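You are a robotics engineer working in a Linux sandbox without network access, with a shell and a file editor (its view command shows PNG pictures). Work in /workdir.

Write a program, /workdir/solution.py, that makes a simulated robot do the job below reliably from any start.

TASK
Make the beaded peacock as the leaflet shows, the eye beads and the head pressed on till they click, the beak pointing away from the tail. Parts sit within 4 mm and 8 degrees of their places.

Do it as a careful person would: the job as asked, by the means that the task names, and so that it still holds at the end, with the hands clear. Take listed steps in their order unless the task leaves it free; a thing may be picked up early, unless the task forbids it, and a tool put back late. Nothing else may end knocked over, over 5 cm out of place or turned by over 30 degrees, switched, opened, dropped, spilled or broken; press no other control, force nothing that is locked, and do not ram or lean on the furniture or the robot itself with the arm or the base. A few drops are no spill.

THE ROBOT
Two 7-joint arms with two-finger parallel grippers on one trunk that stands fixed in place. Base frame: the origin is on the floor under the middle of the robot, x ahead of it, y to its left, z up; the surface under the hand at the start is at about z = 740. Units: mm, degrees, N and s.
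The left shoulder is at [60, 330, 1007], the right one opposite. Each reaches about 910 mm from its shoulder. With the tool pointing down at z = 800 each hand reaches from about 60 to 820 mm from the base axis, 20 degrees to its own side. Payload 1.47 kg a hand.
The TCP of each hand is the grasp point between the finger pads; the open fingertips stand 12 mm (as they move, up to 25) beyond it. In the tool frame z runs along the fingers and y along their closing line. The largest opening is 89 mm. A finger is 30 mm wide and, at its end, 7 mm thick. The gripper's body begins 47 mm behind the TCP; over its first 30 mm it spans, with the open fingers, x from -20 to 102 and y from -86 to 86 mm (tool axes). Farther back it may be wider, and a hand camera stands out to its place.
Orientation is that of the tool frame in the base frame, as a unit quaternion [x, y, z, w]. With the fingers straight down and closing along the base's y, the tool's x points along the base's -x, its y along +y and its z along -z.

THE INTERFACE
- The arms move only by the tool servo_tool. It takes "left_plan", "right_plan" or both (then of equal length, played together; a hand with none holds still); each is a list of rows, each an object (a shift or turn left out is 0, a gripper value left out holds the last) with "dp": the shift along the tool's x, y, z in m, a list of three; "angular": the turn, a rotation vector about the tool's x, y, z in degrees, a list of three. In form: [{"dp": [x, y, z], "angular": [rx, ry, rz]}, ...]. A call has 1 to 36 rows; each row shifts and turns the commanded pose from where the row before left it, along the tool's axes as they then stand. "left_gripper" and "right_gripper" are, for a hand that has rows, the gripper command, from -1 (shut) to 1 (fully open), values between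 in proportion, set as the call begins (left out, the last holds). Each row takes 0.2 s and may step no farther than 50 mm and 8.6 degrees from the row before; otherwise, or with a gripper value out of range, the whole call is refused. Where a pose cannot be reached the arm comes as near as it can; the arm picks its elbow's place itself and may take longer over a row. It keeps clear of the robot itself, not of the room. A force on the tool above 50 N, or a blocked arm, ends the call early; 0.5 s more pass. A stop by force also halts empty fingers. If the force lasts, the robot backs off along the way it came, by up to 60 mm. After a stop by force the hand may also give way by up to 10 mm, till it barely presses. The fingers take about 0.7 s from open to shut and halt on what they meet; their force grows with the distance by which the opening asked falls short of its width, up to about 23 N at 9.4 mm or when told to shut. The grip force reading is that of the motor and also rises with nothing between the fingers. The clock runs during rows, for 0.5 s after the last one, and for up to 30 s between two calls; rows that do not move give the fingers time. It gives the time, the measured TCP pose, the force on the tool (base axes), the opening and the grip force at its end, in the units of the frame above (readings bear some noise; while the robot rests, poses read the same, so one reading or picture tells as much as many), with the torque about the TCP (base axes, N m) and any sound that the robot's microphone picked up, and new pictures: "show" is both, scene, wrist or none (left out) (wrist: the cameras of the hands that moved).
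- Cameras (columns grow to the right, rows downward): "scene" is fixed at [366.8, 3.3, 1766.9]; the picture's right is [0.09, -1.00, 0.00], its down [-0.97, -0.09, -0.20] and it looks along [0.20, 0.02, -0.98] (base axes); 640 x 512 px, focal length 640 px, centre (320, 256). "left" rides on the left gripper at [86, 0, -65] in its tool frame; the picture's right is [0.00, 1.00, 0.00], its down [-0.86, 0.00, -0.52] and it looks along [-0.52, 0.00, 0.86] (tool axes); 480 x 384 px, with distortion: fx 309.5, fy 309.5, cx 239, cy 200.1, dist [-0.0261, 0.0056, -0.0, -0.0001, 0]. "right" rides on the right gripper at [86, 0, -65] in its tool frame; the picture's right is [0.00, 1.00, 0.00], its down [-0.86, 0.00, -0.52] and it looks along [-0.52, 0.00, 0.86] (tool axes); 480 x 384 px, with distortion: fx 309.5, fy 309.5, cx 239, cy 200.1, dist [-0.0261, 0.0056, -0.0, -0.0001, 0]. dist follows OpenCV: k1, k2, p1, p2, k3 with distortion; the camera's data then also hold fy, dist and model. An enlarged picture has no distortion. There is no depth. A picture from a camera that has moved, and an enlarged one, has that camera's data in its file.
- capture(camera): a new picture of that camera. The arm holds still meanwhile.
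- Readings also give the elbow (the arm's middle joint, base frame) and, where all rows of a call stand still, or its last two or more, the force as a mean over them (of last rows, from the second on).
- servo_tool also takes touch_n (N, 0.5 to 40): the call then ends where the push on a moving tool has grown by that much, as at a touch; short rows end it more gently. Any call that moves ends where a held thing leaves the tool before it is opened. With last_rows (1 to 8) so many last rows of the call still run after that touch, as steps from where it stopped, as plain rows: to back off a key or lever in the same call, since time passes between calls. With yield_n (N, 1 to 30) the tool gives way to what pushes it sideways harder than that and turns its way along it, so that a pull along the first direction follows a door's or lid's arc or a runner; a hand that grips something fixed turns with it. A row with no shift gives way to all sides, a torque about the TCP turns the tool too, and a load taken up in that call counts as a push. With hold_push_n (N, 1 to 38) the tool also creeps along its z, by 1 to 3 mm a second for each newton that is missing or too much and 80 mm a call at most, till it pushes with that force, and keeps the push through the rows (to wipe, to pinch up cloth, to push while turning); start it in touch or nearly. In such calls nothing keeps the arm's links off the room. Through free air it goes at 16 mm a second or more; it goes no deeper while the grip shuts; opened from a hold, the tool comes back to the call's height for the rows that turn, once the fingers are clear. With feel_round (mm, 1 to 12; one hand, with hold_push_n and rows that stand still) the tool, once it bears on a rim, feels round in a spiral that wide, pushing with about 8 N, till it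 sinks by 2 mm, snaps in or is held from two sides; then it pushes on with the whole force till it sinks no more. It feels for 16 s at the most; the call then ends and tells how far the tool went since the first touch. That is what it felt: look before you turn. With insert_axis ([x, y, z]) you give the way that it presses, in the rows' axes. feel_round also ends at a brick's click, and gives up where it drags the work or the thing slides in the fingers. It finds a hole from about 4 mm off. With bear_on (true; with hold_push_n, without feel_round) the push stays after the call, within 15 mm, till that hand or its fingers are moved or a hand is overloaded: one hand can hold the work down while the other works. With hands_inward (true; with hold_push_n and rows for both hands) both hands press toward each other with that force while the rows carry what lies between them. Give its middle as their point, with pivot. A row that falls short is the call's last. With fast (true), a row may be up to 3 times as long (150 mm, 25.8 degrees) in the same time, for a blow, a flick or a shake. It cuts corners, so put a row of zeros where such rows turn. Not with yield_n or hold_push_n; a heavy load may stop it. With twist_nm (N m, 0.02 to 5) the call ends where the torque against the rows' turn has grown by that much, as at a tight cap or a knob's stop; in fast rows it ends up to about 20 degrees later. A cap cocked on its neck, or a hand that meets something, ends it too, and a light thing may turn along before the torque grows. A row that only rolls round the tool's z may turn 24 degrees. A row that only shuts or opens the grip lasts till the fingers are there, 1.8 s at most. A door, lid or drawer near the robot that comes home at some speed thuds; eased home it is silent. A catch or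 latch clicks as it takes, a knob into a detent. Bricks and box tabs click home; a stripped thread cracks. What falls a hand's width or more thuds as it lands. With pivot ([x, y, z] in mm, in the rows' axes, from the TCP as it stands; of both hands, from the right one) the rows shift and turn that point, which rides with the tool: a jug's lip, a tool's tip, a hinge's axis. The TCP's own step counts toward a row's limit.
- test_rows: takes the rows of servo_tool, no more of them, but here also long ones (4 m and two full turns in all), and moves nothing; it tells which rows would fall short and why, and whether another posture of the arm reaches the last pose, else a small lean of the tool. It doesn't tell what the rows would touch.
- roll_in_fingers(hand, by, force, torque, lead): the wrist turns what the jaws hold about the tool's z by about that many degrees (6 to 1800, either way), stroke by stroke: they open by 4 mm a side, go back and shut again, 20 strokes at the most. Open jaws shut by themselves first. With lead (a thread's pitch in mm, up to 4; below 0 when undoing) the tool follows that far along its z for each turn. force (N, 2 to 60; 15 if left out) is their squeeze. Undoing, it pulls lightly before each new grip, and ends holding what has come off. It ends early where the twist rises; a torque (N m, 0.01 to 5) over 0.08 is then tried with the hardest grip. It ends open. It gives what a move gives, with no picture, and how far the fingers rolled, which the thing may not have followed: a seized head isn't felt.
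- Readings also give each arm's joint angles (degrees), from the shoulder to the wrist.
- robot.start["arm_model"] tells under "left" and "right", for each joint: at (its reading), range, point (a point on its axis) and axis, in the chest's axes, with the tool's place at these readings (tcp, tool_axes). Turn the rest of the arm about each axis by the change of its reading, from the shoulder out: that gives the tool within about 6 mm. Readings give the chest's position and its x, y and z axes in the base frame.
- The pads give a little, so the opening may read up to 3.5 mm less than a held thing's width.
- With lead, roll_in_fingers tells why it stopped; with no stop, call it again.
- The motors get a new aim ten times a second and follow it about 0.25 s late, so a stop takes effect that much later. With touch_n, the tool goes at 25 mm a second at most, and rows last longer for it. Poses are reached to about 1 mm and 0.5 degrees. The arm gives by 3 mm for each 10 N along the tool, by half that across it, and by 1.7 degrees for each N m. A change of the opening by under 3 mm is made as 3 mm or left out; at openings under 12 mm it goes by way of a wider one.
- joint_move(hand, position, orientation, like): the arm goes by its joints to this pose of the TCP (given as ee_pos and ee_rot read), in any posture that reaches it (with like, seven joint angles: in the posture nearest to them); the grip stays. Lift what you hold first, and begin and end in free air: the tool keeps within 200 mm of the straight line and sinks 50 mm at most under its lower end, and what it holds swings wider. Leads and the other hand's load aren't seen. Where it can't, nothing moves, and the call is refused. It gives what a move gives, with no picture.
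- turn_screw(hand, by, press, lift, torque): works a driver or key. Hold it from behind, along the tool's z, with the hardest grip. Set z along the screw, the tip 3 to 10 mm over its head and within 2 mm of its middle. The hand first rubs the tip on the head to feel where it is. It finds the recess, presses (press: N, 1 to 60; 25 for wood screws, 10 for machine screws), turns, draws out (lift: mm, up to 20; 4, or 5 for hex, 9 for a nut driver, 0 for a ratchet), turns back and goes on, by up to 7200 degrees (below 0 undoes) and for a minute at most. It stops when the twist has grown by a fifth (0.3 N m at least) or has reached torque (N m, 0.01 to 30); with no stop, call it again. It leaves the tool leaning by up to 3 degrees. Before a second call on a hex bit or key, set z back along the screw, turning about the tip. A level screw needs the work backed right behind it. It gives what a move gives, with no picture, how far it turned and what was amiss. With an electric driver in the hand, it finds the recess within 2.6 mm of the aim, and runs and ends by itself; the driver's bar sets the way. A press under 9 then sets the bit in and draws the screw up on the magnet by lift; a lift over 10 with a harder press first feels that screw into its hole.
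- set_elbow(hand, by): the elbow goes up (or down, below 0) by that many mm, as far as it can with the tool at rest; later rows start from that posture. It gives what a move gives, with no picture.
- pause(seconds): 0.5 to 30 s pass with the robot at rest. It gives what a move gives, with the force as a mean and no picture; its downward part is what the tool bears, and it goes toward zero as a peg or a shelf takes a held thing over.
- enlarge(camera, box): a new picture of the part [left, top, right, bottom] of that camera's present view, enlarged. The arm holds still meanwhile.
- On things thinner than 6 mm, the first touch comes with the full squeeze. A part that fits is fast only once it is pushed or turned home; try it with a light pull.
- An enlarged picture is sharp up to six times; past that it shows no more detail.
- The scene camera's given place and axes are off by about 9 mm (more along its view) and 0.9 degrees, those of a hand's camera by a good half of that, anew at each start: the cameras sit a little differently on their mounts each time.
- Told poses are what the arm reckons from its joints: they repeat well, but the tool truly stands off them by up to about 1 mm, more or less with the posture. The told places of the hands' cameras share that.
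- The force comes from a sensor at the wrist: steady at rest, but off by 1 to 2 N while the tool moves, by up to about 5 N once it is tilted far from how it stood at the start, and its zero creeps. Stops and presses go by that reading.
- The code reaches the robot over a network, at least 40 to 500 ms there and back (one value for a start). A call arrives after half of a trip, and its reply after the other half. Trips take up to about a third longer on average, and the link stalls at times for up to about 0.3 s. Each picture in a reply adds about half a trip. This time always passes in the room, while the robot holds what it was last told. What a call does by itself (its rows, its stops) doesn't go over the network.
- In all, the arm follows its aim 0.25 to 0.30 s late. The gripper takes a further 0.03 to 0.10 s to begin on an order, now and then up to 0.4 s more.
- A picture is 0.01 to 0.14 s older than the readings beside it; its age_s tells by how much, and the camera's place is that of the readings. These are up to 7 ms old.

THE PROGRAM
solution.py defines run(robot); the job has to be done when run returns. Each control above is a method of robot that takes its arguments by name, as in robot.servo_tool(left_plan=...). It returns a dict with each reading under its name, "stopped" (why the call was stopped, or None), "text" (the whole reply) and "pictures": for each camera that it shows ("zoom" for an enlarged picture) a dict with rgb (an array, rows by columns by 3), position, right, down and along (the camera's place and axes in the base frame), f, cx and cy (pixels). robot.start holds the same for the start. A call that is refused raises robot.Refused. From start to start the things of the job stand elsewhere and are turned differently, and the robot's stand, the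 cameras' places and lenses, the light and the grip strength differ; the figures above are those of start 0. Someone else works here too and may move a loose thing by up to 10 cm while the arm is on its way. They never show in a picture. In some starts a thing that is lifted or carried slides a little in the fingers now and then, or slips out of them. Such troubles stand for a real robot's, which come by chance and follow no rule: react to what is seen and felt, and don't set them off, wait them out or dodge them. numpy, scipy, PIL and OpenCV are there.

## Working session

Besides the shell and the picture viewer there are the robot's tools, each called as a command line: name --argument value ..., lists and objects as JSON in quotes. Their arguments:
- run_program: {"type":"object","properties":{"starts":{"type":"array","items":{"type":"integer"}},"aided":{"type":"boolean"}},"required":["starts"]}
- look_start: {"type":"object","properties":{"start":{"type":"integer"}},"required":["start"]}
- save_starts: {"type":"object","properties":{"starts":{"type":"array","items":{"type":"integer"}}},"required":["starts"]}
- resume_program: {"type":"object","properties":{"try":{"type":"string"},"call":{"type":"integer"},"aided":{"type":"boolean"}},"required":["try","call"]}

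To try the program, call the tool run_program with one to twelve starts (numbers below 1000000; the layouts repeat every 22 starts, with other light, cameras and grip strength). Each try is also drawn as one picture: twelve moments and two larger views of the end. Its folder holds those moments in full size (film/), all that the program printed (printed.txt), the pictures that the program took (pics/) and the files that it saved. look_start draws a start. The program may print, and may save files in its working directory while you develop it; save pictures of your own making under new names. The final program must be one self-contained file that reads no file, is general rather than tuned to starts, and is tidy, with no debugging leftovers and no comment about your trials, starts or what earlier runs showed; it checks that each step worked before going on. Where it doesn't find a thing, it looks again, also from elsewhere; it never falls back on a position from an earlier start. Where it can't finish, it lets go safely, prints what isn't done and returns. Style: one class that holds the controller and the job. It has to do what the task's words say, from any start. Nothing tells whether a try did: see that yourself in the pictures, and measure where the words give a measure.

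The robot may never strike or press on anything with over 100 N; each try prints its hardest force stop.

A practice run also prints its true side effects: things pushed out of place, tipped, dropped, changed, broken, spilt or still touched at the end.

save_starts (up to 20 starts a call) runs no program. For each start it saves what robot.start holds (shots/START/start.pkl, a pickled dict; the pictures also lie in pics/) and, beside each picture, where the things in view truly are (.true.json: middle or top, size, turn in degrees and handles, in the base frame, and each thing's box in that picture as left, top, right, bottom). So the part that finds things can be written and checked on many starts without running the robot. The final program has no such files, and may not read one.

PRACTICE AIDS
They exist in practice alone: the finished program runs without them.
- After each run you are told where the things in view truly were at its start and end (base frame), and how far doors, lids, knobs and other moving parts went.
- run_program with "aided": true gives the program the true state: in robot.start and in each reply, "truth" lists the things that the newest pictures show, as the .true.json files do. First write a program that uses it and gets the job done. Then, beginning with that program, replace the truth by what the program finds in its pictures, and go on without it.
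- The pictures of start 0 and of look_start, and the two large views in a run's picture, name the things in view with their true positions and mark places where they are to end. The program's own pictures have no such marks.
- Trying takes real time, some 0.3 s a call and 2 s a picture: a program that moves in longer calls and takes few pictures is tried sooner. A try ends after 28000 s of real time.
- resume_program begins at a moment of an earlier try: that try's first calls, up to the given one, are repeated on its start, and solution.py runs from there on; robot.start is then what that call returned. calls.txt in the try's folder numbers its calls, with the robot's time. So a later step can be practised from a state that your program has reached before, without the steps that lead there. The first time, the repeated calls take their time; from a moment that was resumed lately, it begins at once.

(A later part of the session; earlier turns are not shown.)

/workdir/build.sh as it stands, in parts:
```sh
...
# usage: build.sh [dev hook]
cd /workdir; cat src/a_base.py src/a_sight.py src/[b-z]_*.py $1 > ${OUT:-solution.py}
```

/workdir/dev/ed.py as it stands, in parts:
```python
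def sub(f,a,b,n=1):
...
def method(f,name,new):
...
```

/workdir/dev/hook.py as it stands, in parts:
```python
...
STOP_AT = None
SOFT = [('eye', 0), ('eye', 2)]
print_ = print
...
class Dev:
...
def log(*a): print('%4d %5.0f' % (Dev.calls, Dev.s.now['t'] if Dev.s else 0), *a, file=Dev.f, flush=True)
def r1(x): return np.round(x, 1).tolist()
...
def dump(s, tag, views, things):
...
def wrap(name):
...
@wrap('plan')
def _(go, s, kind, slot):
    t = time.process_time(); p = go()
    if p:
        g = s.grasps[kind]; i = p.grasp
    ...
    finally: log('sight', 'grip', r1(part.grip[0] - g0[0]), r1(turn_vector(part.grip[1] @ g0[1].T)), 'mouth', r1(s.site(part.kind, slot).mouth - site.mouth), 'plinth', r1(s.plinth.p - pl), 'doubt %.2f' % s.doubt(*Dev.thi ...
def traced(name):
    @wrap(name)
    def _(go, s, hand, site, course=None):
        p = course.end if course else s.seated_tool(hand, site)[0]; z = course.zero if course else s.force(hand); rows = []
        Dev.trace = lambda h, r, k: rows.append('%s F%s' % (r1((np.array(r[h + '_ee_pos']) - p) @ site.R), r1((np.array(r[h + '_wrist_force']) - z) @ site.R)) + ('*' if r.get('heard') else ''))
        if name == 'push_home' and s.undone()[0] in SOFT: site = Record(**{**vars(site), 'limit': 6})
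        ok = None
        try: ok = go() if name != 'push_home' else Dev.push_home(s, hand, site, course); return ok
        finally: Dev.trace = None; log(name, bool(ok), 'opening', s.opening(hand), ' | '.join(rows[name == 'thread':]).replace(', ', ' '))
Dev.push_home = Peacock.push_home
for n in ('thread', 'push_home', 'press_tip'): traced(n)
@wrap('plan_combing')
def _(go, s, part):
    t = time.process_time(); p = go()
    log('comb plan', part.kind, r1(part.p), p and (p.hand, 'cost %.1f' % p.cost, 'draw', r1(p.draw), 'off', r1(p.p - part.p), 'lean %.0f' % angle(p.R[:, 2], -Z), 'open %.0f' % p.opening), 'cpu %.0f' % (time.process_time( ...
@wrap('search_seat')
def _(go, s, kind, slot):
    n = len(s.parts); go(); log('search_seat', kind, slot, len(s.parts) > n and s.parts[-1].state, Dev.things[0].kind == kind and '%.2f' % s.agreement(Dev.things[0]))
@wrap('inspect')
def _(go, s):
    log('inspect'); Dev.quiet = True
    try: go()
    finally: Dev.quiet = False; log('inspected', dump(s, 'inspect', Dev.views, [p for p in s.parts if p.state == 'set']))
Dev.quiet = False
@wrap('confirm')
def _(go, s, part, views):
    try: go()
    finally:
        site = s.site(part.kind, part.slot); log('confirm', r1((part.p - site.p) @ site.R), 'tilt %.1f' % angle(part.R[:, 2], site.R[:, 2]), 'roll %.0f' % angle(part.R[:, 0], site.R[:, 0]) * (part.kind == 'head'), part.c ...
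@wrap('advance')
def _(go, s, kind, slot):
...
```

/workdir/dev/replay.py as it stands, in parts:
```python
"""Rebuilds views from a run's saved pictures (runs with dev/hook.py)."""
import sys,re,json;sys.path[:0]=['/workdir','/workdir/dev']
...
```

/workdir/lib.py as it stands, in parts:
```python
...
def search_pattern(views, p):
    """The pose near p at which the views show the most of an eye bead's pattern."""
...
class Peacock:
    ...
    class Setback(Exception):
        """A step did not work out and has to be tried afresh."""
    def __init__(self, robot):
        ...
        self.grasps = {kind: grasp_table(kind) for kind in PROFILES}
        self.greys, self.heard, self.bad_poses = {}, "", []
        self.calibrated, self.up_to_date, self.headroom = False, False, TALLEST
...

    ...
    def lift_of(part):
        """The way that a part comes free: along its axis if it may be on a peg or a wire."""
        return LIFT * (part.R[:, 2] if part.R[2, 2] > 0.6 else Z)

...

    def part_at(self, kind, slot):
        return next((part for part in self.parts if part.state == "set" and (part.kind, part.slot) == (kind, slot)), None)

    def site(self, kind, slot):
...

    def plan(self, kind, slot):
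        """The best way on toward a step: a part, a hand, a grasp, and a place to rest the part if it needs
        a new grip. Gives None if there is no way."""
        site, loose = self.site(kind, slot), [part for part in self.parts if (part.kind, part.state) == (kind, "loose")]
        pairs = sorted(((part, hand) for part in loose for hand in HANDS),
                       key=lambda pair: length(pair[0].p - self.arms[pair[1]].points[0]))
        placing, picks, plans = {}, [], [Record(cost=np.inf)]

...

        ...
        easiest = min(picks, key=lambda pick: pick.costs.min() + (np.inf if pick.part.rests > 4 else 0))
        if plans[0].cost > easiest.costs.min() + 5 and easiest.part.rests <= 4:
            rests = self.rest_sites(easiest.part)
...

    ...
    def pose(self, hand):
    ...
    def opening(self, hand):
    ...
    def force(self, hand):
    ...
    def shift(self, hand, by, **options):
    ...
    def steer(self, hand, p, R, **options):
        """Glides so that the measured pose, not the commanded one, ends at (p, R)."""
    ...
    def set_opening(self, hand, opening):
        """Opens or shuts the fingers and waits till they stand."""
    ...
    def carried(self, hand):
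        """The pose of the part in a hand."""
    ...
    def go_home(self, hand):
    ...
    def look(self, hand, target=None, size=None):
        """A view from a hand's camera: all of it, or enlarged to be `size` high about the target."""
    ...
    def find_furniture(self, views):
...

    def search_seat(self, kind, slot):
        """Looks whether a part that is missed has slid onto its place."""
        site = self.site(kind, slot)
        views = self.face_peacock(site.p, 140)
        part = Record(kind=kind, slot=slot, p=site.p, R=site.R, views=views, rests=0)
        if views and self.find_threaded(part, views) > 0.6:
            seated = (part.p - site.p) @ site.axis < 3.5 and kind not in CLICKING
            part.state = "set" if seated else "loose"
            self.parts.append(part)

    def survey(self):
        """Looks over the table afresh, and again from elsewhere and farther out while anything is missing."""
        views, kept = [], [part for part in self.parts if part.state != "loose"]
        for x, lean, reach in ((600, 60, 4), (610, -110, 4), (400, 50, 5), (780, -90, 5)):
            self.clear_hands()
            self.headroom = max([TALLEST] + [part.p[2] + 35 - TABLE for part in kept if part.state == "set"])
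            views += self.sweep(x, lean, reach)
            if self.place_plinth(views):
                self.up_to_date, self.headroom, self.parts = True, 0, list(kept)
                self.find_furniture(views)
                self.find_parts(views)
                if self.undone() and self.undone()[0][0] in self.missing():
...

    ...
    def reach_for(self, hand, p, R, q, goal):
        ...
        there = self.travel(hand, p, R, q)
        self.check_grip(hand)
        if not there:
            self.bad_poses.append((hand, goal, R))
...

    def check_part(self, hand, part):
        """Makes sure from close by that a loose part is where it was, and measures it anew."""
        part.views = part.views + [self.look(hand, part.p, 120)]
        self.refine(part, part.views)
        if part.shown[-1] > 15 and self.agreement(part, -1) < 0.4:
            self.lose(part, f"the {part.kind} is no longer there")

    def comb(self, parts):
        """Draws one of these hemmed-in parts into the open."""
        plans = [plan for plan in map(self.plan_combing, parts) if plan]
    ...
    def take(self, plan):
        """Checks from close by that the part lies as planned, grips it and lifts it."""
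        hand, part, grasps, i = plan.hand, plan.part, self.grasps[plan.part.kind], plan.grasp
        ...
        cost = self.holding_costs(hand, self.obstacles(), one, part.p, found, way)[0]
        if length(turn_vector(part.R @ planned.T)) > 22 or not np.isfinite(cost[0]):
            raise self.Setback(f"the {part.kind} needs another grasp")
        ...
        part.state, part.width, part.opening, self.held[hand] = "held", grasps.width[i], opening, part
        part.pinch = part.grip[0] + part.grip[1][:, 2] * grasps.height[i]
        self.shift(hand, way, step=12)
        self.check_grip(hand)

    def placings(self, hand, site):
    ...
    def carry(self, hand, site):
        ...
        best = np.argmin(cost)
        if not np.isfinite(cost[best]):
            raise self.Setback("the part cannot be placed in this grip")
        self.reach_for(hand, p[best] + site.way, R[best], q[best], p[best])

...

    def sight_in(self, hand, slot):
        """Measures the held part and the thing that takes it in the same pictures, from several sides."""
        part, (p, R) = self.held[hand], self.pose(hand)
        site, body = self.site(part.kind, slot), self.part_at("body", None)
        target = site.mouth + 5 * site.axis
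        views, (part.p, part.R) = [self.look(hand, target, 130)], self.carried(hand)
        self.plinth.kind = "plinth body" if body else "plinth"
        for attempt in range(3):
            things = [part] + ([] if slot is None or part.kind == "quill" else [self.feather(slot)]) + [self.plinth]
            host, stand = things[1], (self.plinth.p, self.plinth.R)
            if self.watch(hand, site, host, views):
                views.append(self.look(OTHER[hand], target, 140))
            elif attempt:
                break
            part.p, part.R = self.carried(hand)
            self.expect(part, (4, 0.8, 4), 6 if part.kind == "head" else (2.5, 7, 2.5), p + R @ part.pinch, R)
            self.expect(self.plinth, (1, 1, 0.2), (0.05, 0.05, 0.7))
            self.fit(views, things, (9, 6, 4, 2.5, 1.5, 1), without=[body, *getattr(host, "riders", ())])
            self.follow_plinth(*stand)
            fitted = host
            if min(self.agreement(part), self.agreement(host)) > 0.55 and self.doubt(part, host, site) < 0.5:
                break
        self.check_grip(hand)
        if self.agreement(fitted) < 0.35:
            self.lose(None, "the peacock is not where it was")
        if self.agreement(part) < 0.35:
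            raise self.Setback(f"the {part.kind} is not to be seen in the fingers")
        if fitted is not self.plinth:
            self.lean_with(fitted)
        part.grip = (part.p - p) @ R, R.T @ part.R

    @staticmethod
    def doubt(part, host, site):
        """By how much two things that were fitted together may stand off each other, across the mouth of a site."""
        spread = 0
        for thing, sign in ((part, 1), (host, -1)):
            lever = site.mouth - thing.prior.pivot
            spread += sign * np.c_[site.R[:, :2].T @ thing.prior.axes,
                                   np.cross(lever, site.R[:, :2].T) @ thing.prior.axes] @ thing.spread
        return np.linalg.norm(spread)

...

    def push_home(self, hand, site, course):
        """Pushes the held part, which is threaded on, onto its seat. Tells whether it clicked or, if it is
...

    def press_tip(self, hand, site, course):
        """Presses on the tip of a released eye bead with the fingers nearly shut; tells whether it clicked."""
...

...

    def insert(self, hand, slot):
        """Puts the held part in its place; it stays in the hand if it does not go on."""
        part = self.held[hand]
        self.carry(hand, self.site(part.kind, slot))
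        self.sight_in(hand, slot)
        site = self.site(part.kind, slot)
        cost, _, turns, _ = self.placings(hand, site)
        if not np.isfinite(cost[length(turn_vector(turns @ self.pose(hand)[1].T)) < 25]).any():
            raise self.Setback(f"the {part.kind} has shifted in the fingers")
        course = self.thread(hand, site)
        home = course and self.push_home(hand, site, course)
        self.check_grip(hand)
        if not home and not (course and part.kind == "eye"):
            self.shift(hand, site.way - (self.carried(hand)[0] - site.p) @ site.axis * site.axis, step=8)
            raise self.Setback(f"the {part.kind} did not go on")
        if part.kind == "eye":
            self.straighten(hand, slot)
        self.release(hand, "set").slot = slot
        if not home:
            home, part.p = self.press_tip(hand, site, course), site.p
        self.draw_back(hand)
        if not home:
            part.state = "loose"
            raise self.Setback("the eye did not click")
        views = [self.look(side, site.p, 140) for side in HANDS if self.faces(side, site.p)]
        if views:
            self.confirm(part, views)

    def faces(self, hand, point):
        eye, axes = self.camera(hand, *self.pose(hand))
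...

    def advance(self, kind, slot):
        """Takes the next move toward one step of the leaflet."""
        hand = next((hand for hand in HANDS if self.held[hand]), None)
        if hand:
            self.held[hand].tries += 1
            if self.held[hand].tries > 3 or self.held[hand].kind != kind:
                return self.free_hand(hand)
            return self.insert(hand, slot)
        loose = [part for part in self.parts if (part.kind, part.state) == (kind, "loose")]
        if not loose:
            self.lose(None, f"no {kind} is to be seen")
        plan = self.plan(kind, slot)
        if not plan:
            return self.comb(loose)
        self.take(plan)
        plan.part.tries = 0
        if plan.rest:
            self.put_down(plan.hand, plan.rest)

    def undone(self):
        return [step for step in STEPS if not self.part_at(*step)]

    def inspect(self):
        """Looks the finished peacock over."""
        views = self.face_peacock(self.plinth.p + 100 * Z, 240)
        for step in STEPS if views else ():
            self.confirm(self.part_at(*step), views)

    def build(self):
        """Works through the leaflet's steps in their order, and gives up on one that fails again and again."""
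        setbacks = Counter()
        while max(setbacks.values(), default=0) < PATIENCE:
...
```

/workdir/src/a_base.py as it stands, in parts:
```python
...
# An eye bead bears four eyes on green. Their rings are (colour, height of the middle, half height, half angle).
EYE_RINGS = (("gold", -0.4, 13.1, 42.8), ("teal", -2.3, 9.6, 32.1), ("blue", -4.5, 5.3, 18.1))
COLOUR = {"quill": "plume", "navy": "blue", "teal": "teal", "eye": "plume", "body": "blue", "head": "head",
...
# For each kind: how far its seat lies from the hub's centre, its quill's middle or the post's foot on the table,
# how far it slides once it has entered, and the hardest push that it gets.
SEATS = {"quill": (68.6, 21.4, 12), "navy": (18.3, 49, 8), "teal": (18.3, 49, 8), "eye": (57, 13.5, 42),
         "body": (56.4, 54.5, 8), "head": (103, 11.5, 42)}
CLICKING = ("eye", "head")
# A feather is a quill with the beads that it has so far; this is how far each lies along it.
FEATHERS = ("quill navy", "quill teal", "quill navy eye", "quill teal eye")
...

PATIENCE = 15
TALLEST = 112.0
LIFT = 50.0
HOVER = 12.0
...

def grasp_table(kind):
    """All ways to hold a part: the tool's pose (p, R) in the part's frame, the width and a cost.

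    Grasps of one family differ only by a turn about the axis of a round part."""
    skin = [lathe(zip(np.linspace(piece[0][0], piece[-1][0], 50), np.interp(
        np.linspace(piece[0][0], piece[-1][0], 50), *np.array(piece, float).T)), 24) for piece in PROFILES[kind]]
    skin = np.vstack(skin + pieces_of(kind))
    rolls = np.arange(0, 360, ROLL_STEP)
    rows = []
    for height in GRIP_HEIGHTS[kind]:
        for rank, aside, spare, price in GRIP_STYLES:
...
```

```bash
cd /workdir && python3 - <<'E'
import sys;sys.path.insert(0,'dev')
from ed import *
sub('src/a_base.py','("blue", -4.5, 5.3, 18.1)','("blue", -4.45, 5.8, 19.7)')
# skin of parts, shared by the grasp table and the shoulder grip
sub('src/a_base.py','''def grasp_table(kind):
    """All ways to hold a part: the tool's pose (p, R) in the part's frame, the width and a cost.

    Grasps of one family differ only by a turn about the axis of a round part."""
    skin = [lathe(zip(np.linspace(piece[0][0], piece[-1][0], 50), np.interp(
        np.linspace(piece[0][0], piece[-1][0], 50), *np.array(piece, float).T)), 24) for piece in PROFILES[kind]]
    skin = np.vstack(skin + pieces_of(kind))
    rolls = np.arange(0, 360, ROLL_STEP)
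    rows = []
''','''def skin_of(kind):
    """Points all over a part."""
    clouds = pieces_of(kind)
    for profile in PROFILES[kind]:
        heights = np.linspace(profile[0][0], profile[-1][0], 50)
        clouds.append(lathe(zip(heights, np.interp(heights, *np.transpose(profile))), 24))
    return np.vstack(clouds)


def grasp_table(kind):
    """All ways to hold a part: the tool's pose (p, R) in the part's frame, the width and a cost.

    Grasps of one family differ only by a turn about the axis of a round part."""
    skin, rolls, rows = skin_of(kind), np.arange(0, 360, ROLL_STEP), []
''')
sub('src/b_init.py','''self.greys, self.heard, self.bad_poses = {}, "", []''','''self.greys, self.heard, self.clicked, self.bad_poses = {}, "", set(), []''')
sub('src/d_plan.py','''    def part_at(self, kind, slot):
        return next((part for part in self.parts if part.state == "set" and (part.kind, part.slot) == (kind, slot)), None)
''','''    def part_at(self, kind, slot, state="set"):
        found = [part for part in self.parts if (part.kind, part.state) == (kind, state) and part.slot == slot]
        return found[0] if found else None
''')
sub('src/d_plan.py','''        """The way that a part comes free: along its axis if it may be on a peg or a wire."""''','''        """The way that a part comes free: along its axis if it may be on a peg or a wire."""''')
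sub('src/d_plan.py','''    def plan(self, kind, slot):
        """The best way on toward a step: a part, a hand, a grasp, and a place to rest the part if it needs
        a new grip. Gives None if there is no way."""
        site, loose = self.site(kind, slot), [part for part in self.parts if (part.kind, part.state) == (kind, "loose")]
        pairs = sorted(((part, hand) for part in loose for hand in HANDS),
''','''    def plan(self, parts, slot):
        """The best way on toward a step: one of these parts, a hand, a grasp, and a place to rest the part
        if it needs a new grip. Gives None if there is no way."""
        kind, site = parts[0].kind, self.site(parts[0].kind, slot)
        pairs = sorted(((part, hand) for part in parts for hand in HANDS),
''')
sub('src/d_plan.py','''        if plans[0].cost > easiest.costs.min() + 5 and easiest.part.rests <= 4:''','''        if plans[0].cost > easiest.costs.min() + 5 and easiest.part.rests <= 4 and easiest.part.state == "loose":''')

method('src/g_job.py','search_seat','''
    def search_seat(self, kind, slot):
        """Looks whether a part that is missed is on its wire, or the quill in its hole."""
        site = self.site(kind, slot)
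        views = self.face_peacock(site.p, 140)
        part = Record(kind=kind, slot=slot, p=site.p, R=site.R, views=views, rests=0)
        if views and self.find_threaded(part, views) > 0.5:
            part.state = "set" if self.sits_right(part) else "threaded"
            self.parts.append(part)

    def check_feathers(self, views):
        """Forgets the feathers that the views show to be gone."""
        for slot in [part.slot for part in self.parts if (part.kind, part.state) == ("quill", "set")]:
            feather = self.feather(slot)
            self.fit(views, [feather], (6, 4, 2), without=feather.riders)
            if feather.shown.sum() > 60 and self.agreement(feather) < 0.15:
                self.forget(*feather.riders)
                self.up_to_date = False
''')
sub('src/g_job.py','''                self.up_to_date, self.headroom, self.parts = True, 0, list(kept)
                self.find_furniture(views)
''','''                self.headroom, self.parts = 0, list(kept)
                self.check_feathers(views)
                self.find_furniture(views)
                self.up_to_date = True
''')
sub('src/g_job.py','''[part for part in self.parts if part.state != "loose"]
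''','''[part for part in self.parts if part.state in ("set", "held")]
''')
method('src/g_job.py','lose','''
    def forget(self, *parts):
        self.parts = [part for part in self.parts if not any(part is other for other in parts)]

    def lose(self, part, why):
        """Forgets a part that is not where it was thought to be, and calls for a new survey."""
        self.forget(part)
        self.up_to_date = False
        raise self.Setback(why)
''')
method('src/g_job.py','check_part','''
    def check_part(self, hand, part):
        """Makes sure from close by that a loose part is where it was, and measures it anew."""
        part.views = part.views + [self.look(hand, part.p, 120)]
        self.refine(part, part.views)
        if part.shown[-1] > 15 and self.agreement(part, -1) < 0.4:
            self.bad_poses.append((hand, part.p, self.pose(hand)[1]))
            self.lose(part, f"the {part.kind} is no longer there")
''')
sub('src/g_job.py','''        """Checks from close by that the part lies as planned, grips it and lifts it."""''','''        """Checks from close by that the part lies as planned, and grips it."""''')
sub('src/g_job.py','''        if length(turn_vector(part.R @ planned.T)) > 22 or not np.isfinite(cost[0]):''','''        turned = length(turn_vector((part.R if part.kind == "head" else found) @ planned.T))
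        if turned > 22 or not np.isfinite(cost[0]):''')
sub('src/g_job.py','''        part.pinch = part.grip[0] + part.grip[1][:, 2] * grasps.height[i]
        self.shift(hand, way, step=12)
        self.check_grip(hand)
''','''        part.pinch, part.tries = part.grip[0] + part.grip[1][:, 2] * grasps.height[i], 0
''')
sub('src/g_job.py','''        if not np.isfinite(cost[best]):
            raise''','''        if not np.isfinite(cost[best]):
            self.held[hand].tries += GRIP_TRIES
            raise''')
sub('src/a_base.py','PATIENCE = 15\n','PATIENCE = 15\nGRIP_TRIES = 3\n')
method('src/g_job.py','sight_in','''
    def sight_in(self, hand, slot):
        """Measures the held part and the thing that takes it in the same pictures, from several sides."""
        part, (p, R), watcher = self.held[hand], self.pose(hand), OTHER[hand]
        site, body = self.site(part.kind, slot), self.part_at("body", None)
        target = site.mouth + 5 * site.axis
        views, (part.p, part.R) = [self.look(hand, target, 130)], self.carried(hand)
        self.plinth.kind = "plinth body" if body else "plinth"
        host = self.plinth if slot is None or part.kind == "quill" else self.feather(slot)

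        def measure(pose, shift, twist):
            part.p, part.R = pose
            stand = self.plinth.p, self.plinth.R
            self.expect(part, shift, twist, p + R @ part.pinch, R)
            self.expect(self.plinth, (1, 1, 0.2), (0.05, 0.05, 0.7))
            self.fit(views, [part, host] + [self.plinth] * (host is not self.plinth), (9, 6, 4, 2.5, 1.5, 1),
                     without=[body, *getattr(host, "riders", ())])
            self.follow_plinth(*stand)
            return min(self.agreement(part), self.agreement(host))

        for attempt in range(3):
            if self.watch(hand, site, host, views) or (
                    not attempt and self.go_home(watcher) and self.watch(hand, site, host, views)):
                views.append(self.look(watcher, target, 140))
            elif attempt:
                break
            share = measure(self.carried(hand), (4, 0.8, 4), 6 if part.kind == "head" else (2.5, 7, 2.5))
            if share > 0.55 and self.doubt(part, host, site) < 0.5:
                break
        self.check_grip(hand)
        if part.kind == "eye" and self.agreement(part) < 0.4:
            measure(search_pattern(views, part.p), (4, 1.5, 4), 12)
        if self.agreement(host) < 0.35:
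            self.lose(None, "the peacock is not where it was")
        if self.agreement(part) < 0.35:
            raise self.Setback(f"the {part.kind} is not to be seen in the fingers")
        if host is not self.plinth:
            self.lean_with(host)
        part.grip = (part.p - p) @ R, R.T @ part.R
''')
sub('src/g_job.py','''            self.check_grip(hand)
            if push < 2 and short > 6:''','''            course.hardest = max(course.hardest, push)
            self.check_grip(hand)
            if push < 2 and short > 6:''')
method('src/g_job.py','thread','''
    def course_to(self, hand, site, above):
        """Brings the held part in line with its site, this far above it, and gives the tool's course from there."""
        p, R = self.seated_tool(hand, site)
        self.steer(hand, p + above * site.axis, R, step=10)
        self.heard = ""
        return Record(end=p, R=R, axis=site.axis, zero=self.force(hand), track=None, hardest=0)

    def thread(self, hand, site):
        """Slides the held part on till it bears. Where it meets a rim or slides off to one side, it is lifted
        and tried a little to the side. Gives the tool's course toward the seat, or None if it does not enter."""
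        course = self.course_to(hand, site, site.slide + 8)
        for aside in [np.zeros(3), *ring(np.zeros(3), site.axis, 2.4, 6)]:
            start = course.end + aside + (site.slide + 4) * site.axis
            self.steer(hand, start, course.R, step=3)
            self.press(hand, course, 4)
            p, short = self.pose(hand)[0], self.short_of(hand, course)
            if short < site.slide - 3.5 and length(np.cross(p - start, site.axis)) < 3.5:
                course.track = p
                return course
            self.ease(hand, course)
            self.shift(hand, (site.slide + 4 - short) * site.axis, step=4)
        return None
''')
method('src/g_job.py','push_home','''
    def push_home(self, hand, slot, course):
        """Pushes the held part, which is threaded on, onto its seat. Tells whether it clicked or, if it needs
        no click, whether it is so far on that it can be let go."""
        kind = self.held[hand].kind
        site, clicks = self.site(kind, slot), self.needs_click(kind, slot)
        if clicks or self.short_of(hand, course) > 2.5:
            self.press(hand, course, CLICK_PUSH if clicks else site.limit, 6 * clicks)
        short = self.short_of(hand, course)
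        self.ease(hand, course)
        if clicks and "snap" in self.heard:
            self.clicked.add((kind, slot))
        elif clicks and kind == "eye" and course.hardest > 12 and self.held[hand].width > SHOULDER:
            self.grip_shoulder(hand, course)
            return self.push_home(hand, slot, course)
        return (kind, slot) in self.clicked if clicks else short < max(site.slide - 12, 2.5)

    def needs_click(self, kind, slot):
        return kind in CLICKING and (kind, slot) not in self.clicked
''')
method('src/g_job.py','press_tip','''
    def grip_shoulder(self, hand, course):
        """Grips a threaded eye bead anew where it tapers, so that a hard push cannot slide it up the fingers."""
        part = self.held[hand]
        (offset, axes), skin = part.grip, skin_of("eye")
        for rise in range(40):
            x, y, z = (offset + (skin - rise * Z) @ axes.T).T
            part.width = np.ptp(y[(abs(x) < 15.5) & (abs(fingertip(SHOULDER) - 20 - z) < 20)])
            if part.width <= SHOULDER:
                break
        self.set_opening(hand, part.opening)
        course.end, part.grip = course.end + rise * course.axis, (offset - rise * axes[:, 2], axes)
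        self.steer(hand, course.track + (1.5 - (course.track - course.end) @ course.axis) * course.axis, course.R, step=3)
        self.set_opening(hand, 0)
''')
sub('src/a_base.py','''SEATS = {"quill": (68.6, 21.4, 12), "navy": (18.3, 49, 8), "teal": (18.3, 49, 8), "eye": (57, 13.5, 42),
         "body": (56.4, 54.5, 8), "head": (103, 11.5, 42)}
CLICKING = ("eye", "head")
''','''SEATS = {"quill": (68.6, 21.4, 12), "navy": (18.3, 49, 8), "teal": (18.3, 49, 8), "eye": (57, 13.5, 8),
         "body": (56.4, 54.5, 8), "head": (103, 11.5, 8)}
CLICKING, CLICK_PUSH = ("eye", "head"), 42
SHOULDER = 23.5
''')
sub('src/a_base.py','and the hardest push that it gets.','and the hardest push that it gets but for a click.')
method('src/g_job.py','confirm','''
    def sits_right(self, part):
        """Whether a part is on its seat, clicked if it clicks, and the head with its beak away from the tail."""
        site = self.site(part.kind, part.slot)
        return ((part.p - site.p) @ site.axis < (4.5 if part.kind == "eye" else 3.5)
                and not self.needs_click(part.kind, part.slot)
                and (part.kind != "head" or angle(part.R[:, 0], site.R[:, 0]) < 6))

    def let_go(self, hand, slot):
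        """Releases a part at its place, and checks in new pictures how it sits."""
        if self.held[hand].kind == "eye":
            self.straighten(hand, slot)
        part = self.release(hand, "set")
        part.slot = slot
        self.draw_back(hand)
        part.views = [self.look(side, part.p, 140) for side in HANDS if self.faces(side, part.p)]
        if part.views and self.find_threaded(part, part.views) < 0.3 and part.shown.sum() >= 25:
            self.lose(part, f"the {part.kind} is not at its place")
        if not self.sits_right(part):
            part.state = "threaded"
            raise self.Setback(f"the {part.kind} does not sit right")
        part.views = []
''')
method('src/g_job.py','insert','''
    def insert(self, hand, slot):
        """Puts the held part in its place; it stays in the hand if it does not go on."""
        part = self.held[hand]
        self.carry(hand, self.site(part.kind, slot))
        self.sight_in(hand, slot)
        site = self.site(part.kind, slot)
        cost, _, turns, _ = self.placings(hand, site)
        if not np.isfinite(cost[length(turn_vector(turns @ self.pose(hand)[1].T)) < 25]).any():
            raise self.Setback(f"the {part.kind} has shifted in the fingers")
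        course = self.thread(hand, site)
        home = course and self.push_home(hand, slot, course)
        self.check_grip(hand)
        if not home and not (part.kind == "eye" and part.width <= SHOULDER):
            self.shift(hand, site.way - (self.carried(hand)[0] - site.p) @ site.axis * site.axis, step=8)
            raise self.Setback(f"the {part.kind} did not go on")
        self.let_go(hand, slot)

    def settle(self, part):
        """Grips a part that is threaded on but does not sit right, and turns and pushes it into its place."""
        plan, site = self.plan([part], part.slot), self.site(part.kind, part.slot)
        if not plan:
            self.lose(part, f"the {part.kind} cannot be gripped where it hangs")
        self.take(plan)
        course = self.course_to(plan.hand, site, (part.p - site.p) @ site.axis)
        course.track = course.end
        self.push_home(plan.hand, part.slot, course)
        self.let_go(plan.hand, part.slot)
''')
method('src/g_job.py','advance','''
    def advance(self, kind, slot):
        """Takes the next move toward one step of the leaflet."""
        for hand, part in self.held.items():
            if part:
                part.tries += 1
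                return self.insert(hand, slot) if part.tries <= GRIP_TRIES and part.kind == kind else self.free_hand(hand)
        if self.part_at(kind, slot, "threaded"):
            return self.settle(self.part_at(kind, slot, "threaded"))
        loose = [part for part in self.parts if (part.kind, part.state) == (kind, "loose")]
        if not loose:
            self.lose(None, f"no {kind} is to be seen")
        plan = self.plan(loose, slot)
        if not plan:
            return self.comb(loose)
        self.take(plan)
        self.shift(plan.hand, self.lift_of(plan.part), step=12)
        self.check_grip(plan.hand)
        if plan.rest:
            self.put_down(plan.hand, plan.rest)
''')
method('src/g_job.py','inspect','''
    def inspect(self):
        """Looks the finished peacock over."""
        views = self.face_peacock(self.plinth.p + 100 * Z, 260)
        if views and self.place_plinth(views):
            self.check_feathers(views)
        if self.undone():
            raise self.Setback("a feather is gone")
''')
# hook
sub('dev/hook.py',"SOFT = [('eye', 0), ('eye', 2)]","SOFT = []")
sub('dev/hook.py',"""def _(go, s, kind, slot):
    t = time.process_time(); p = go()
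    if p:""","""def _(go, s, parts, slot):
    t = time.process_time(); p = go(); kind = parts[0].kind
    if p:""")
s=open('/workdir/dev/hook.py').read()
a=s.index('def traced(name)');b=s.index("@wrap('plan_combing')")
s=s[:a]+'''def traced(name):
    @wrap(name)
    def _(go, s, hand, site, course=None):
        global CLICK_PUSH
        if course: site = s.site(s.held[hand].kind, site)
        p = course.end if course else s.seated_tool(hand, site)[0]; z = course.zero if course else s.force(hand); rows = []
        Dev.trace = lambda h, r, k: rows.append('%s F%s' % (r1((np.array(r[h + '_ee_pos']) - p) @ site.R), r1((np.array(r[h + '_wrist_force']) - z) @ site.R)) + ('*' if r.get('heard') else ''))
        CLICK_PUSH = 42
        if course and s.undone()[0] in SOFT and s.held[hand].width > SHOULDER: CLICK_PUSH = 6; course.hardest = 13
        ok = None
        try: ok = go(); return ok
        finally: Dev.trace = None; log(name, bool(ok), 'opening', s.opening(hand), ' | '.join(rows[name == 'thread':]).replace(', ', ' '))
for n in ('thread', 'push_home'): traced(n)
@wrap('grip_shoulder')
def _(go, s, hand, course):
    e = course.end; go(); log('shoulder rise %.0f' % length(course.end - e), 'width %.1f' % s.held[hand].width, 'opening', s.opening(hand), 'F', r1(s.force(hand) - course.zero), 'push %.1f' % s.push_on(hand, course))
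@wrap('check_feathers')
def _(go, s, views):
    fit = s.fit; out = []
    def spy(v, things, *a, **k): fit(v, things, *a, **k); out.append('%.2f/%d' % (s.agreement(things[0]), things[0].shown.sum()))
    s.fit = spy
    try: go()
    finally: del s.fit
    if out: log('feathers', *out)
@wrap('settle')
def _(go, s, part): log('settle', part.kind, part.slot); go()
'''+s[b:]
a=s.index("@wrap('confirm')");b=s.index("@wrap('advance')")
s=s[:a]+'''@wrap('let_go')
def _(go, s, hand, slot):
    part = s.held[hand]; Dev.views = []
    try: go()
    finally:
        if part.state != 'held':
            site = s.site(part.kind, slot); log('confirm', r1((part.p - site.p) @ site.R), 'tilt %.1f' % angle(part.R[:, 2], site.R[:, 2]), 'roll %.0f' % angle(part.R[:, 0], site.R[:, 0]) * (part.kind == 'head'), part.confirmed.astype(int).tolist(), part.shown.tolist(), dump(s, 'confirm', Dev.views, [part]))
    if (part.kind, slot) in UNSETTLE:
        UNSETTLE.remove((part.kind, slot)); s.lose(part, 'forced loss')
@wrap('sits_right')
def _(go, s, part):
    if (part.kind, part.slot) in CROOKED: CROOKED.remove((part.kind, part.slot)); return False
    return go()
'''+s[b:]
s=s.replace("SOFT = []","SOFT = []\nUNSETTLE = []\nCROOKED = []")
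open('/workdir/dev/hook.py','w').write(s)
E
grep -n "\.plan(" dev/*.py; OUT=lib.py ./build.sh && python3 -c "import lib" && python3 -m pyflakes lib.py 2>&1 | head; cat dev/offline.py
```

```text
dev/offline.py:10:            p=s.plan(kind,slot)
python3.13: No module named pyflakes
import sys;sys.path.insert(0,'/workdir/dev')
from lay import *
first=sys.argv[1]
for f in sys.argv[2:]:
    s=layout(f);t0=time.time();out=[];done_until(s,first)
    for x in s.parts: x.rests=0
    for kind,slot in s.undone():
        site=s.site(kind,slot);o=kind[0]
        for _ in range(5):
            p=s.plan(kind,slot)
            if p is None:
                part=[x for x in s.parts if x.kind==kind and x.state=='loose'][0];c=s.plan_combing(part)
                if c is None: o+='!!NONE';break
                o+='[comb %s %.1f %s lean %.0f z %.1f]'%(c.hand[0],c.cost,c.draw[:2].round(),angle(c.R[:,2],-Z),c.p[2]-part.p[2]);part.p=part.p+c.draw-4*unit(c.draw);continue
            g=s.grasps[kind];o+='%s%.1f(s%.0f h%.0f c%.1f)'%(p.hand[0].upper(),p.cost,angle(-g.R[p.grasp][:,2],Z),g.height[p.grasp],g.cost[p.grasp]);part=p.part
            if not p.rest: break
            part.p,part.R,part.rests=p.rest.p*[1,1,0]+Z*resting_height(kind,p.rest.R),p.rest.R,part.rests+1;o+='>%s'%('u' if part.R[2,2]>.9 else 'l')
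        part.p,part.R,part.state,part.slot=site.p,site.R,'set',slot;out.append(o)
    print(f,'%.0fs'%(time.time()-t0),' '.join(out),flush=True)
```

```bash
cd /workdir && ls && cat build.sh && wc -l src/*
```

```text
__pycache__
build.sh
dev
lib.py
pics
runs
shots
show_truth.py
solution.py
src
src_019
src_020
start0
v
#!/bin/bash
# usage: build.sh [dev hook]
cd /workdir; cat src/a_base.py src/a_sight.py src/[b-z]_*.py $1 > ${OUT:-solution.py}
   277 src/a_base.py
   311 src/a_sight.py
    34 src/b_init.py
   133 src/c_arm.py
   183 src/d_plan.py
   200 src/e_move.py
   242 src/f_see.py
   591 src/g_job.py
  1971 total
```

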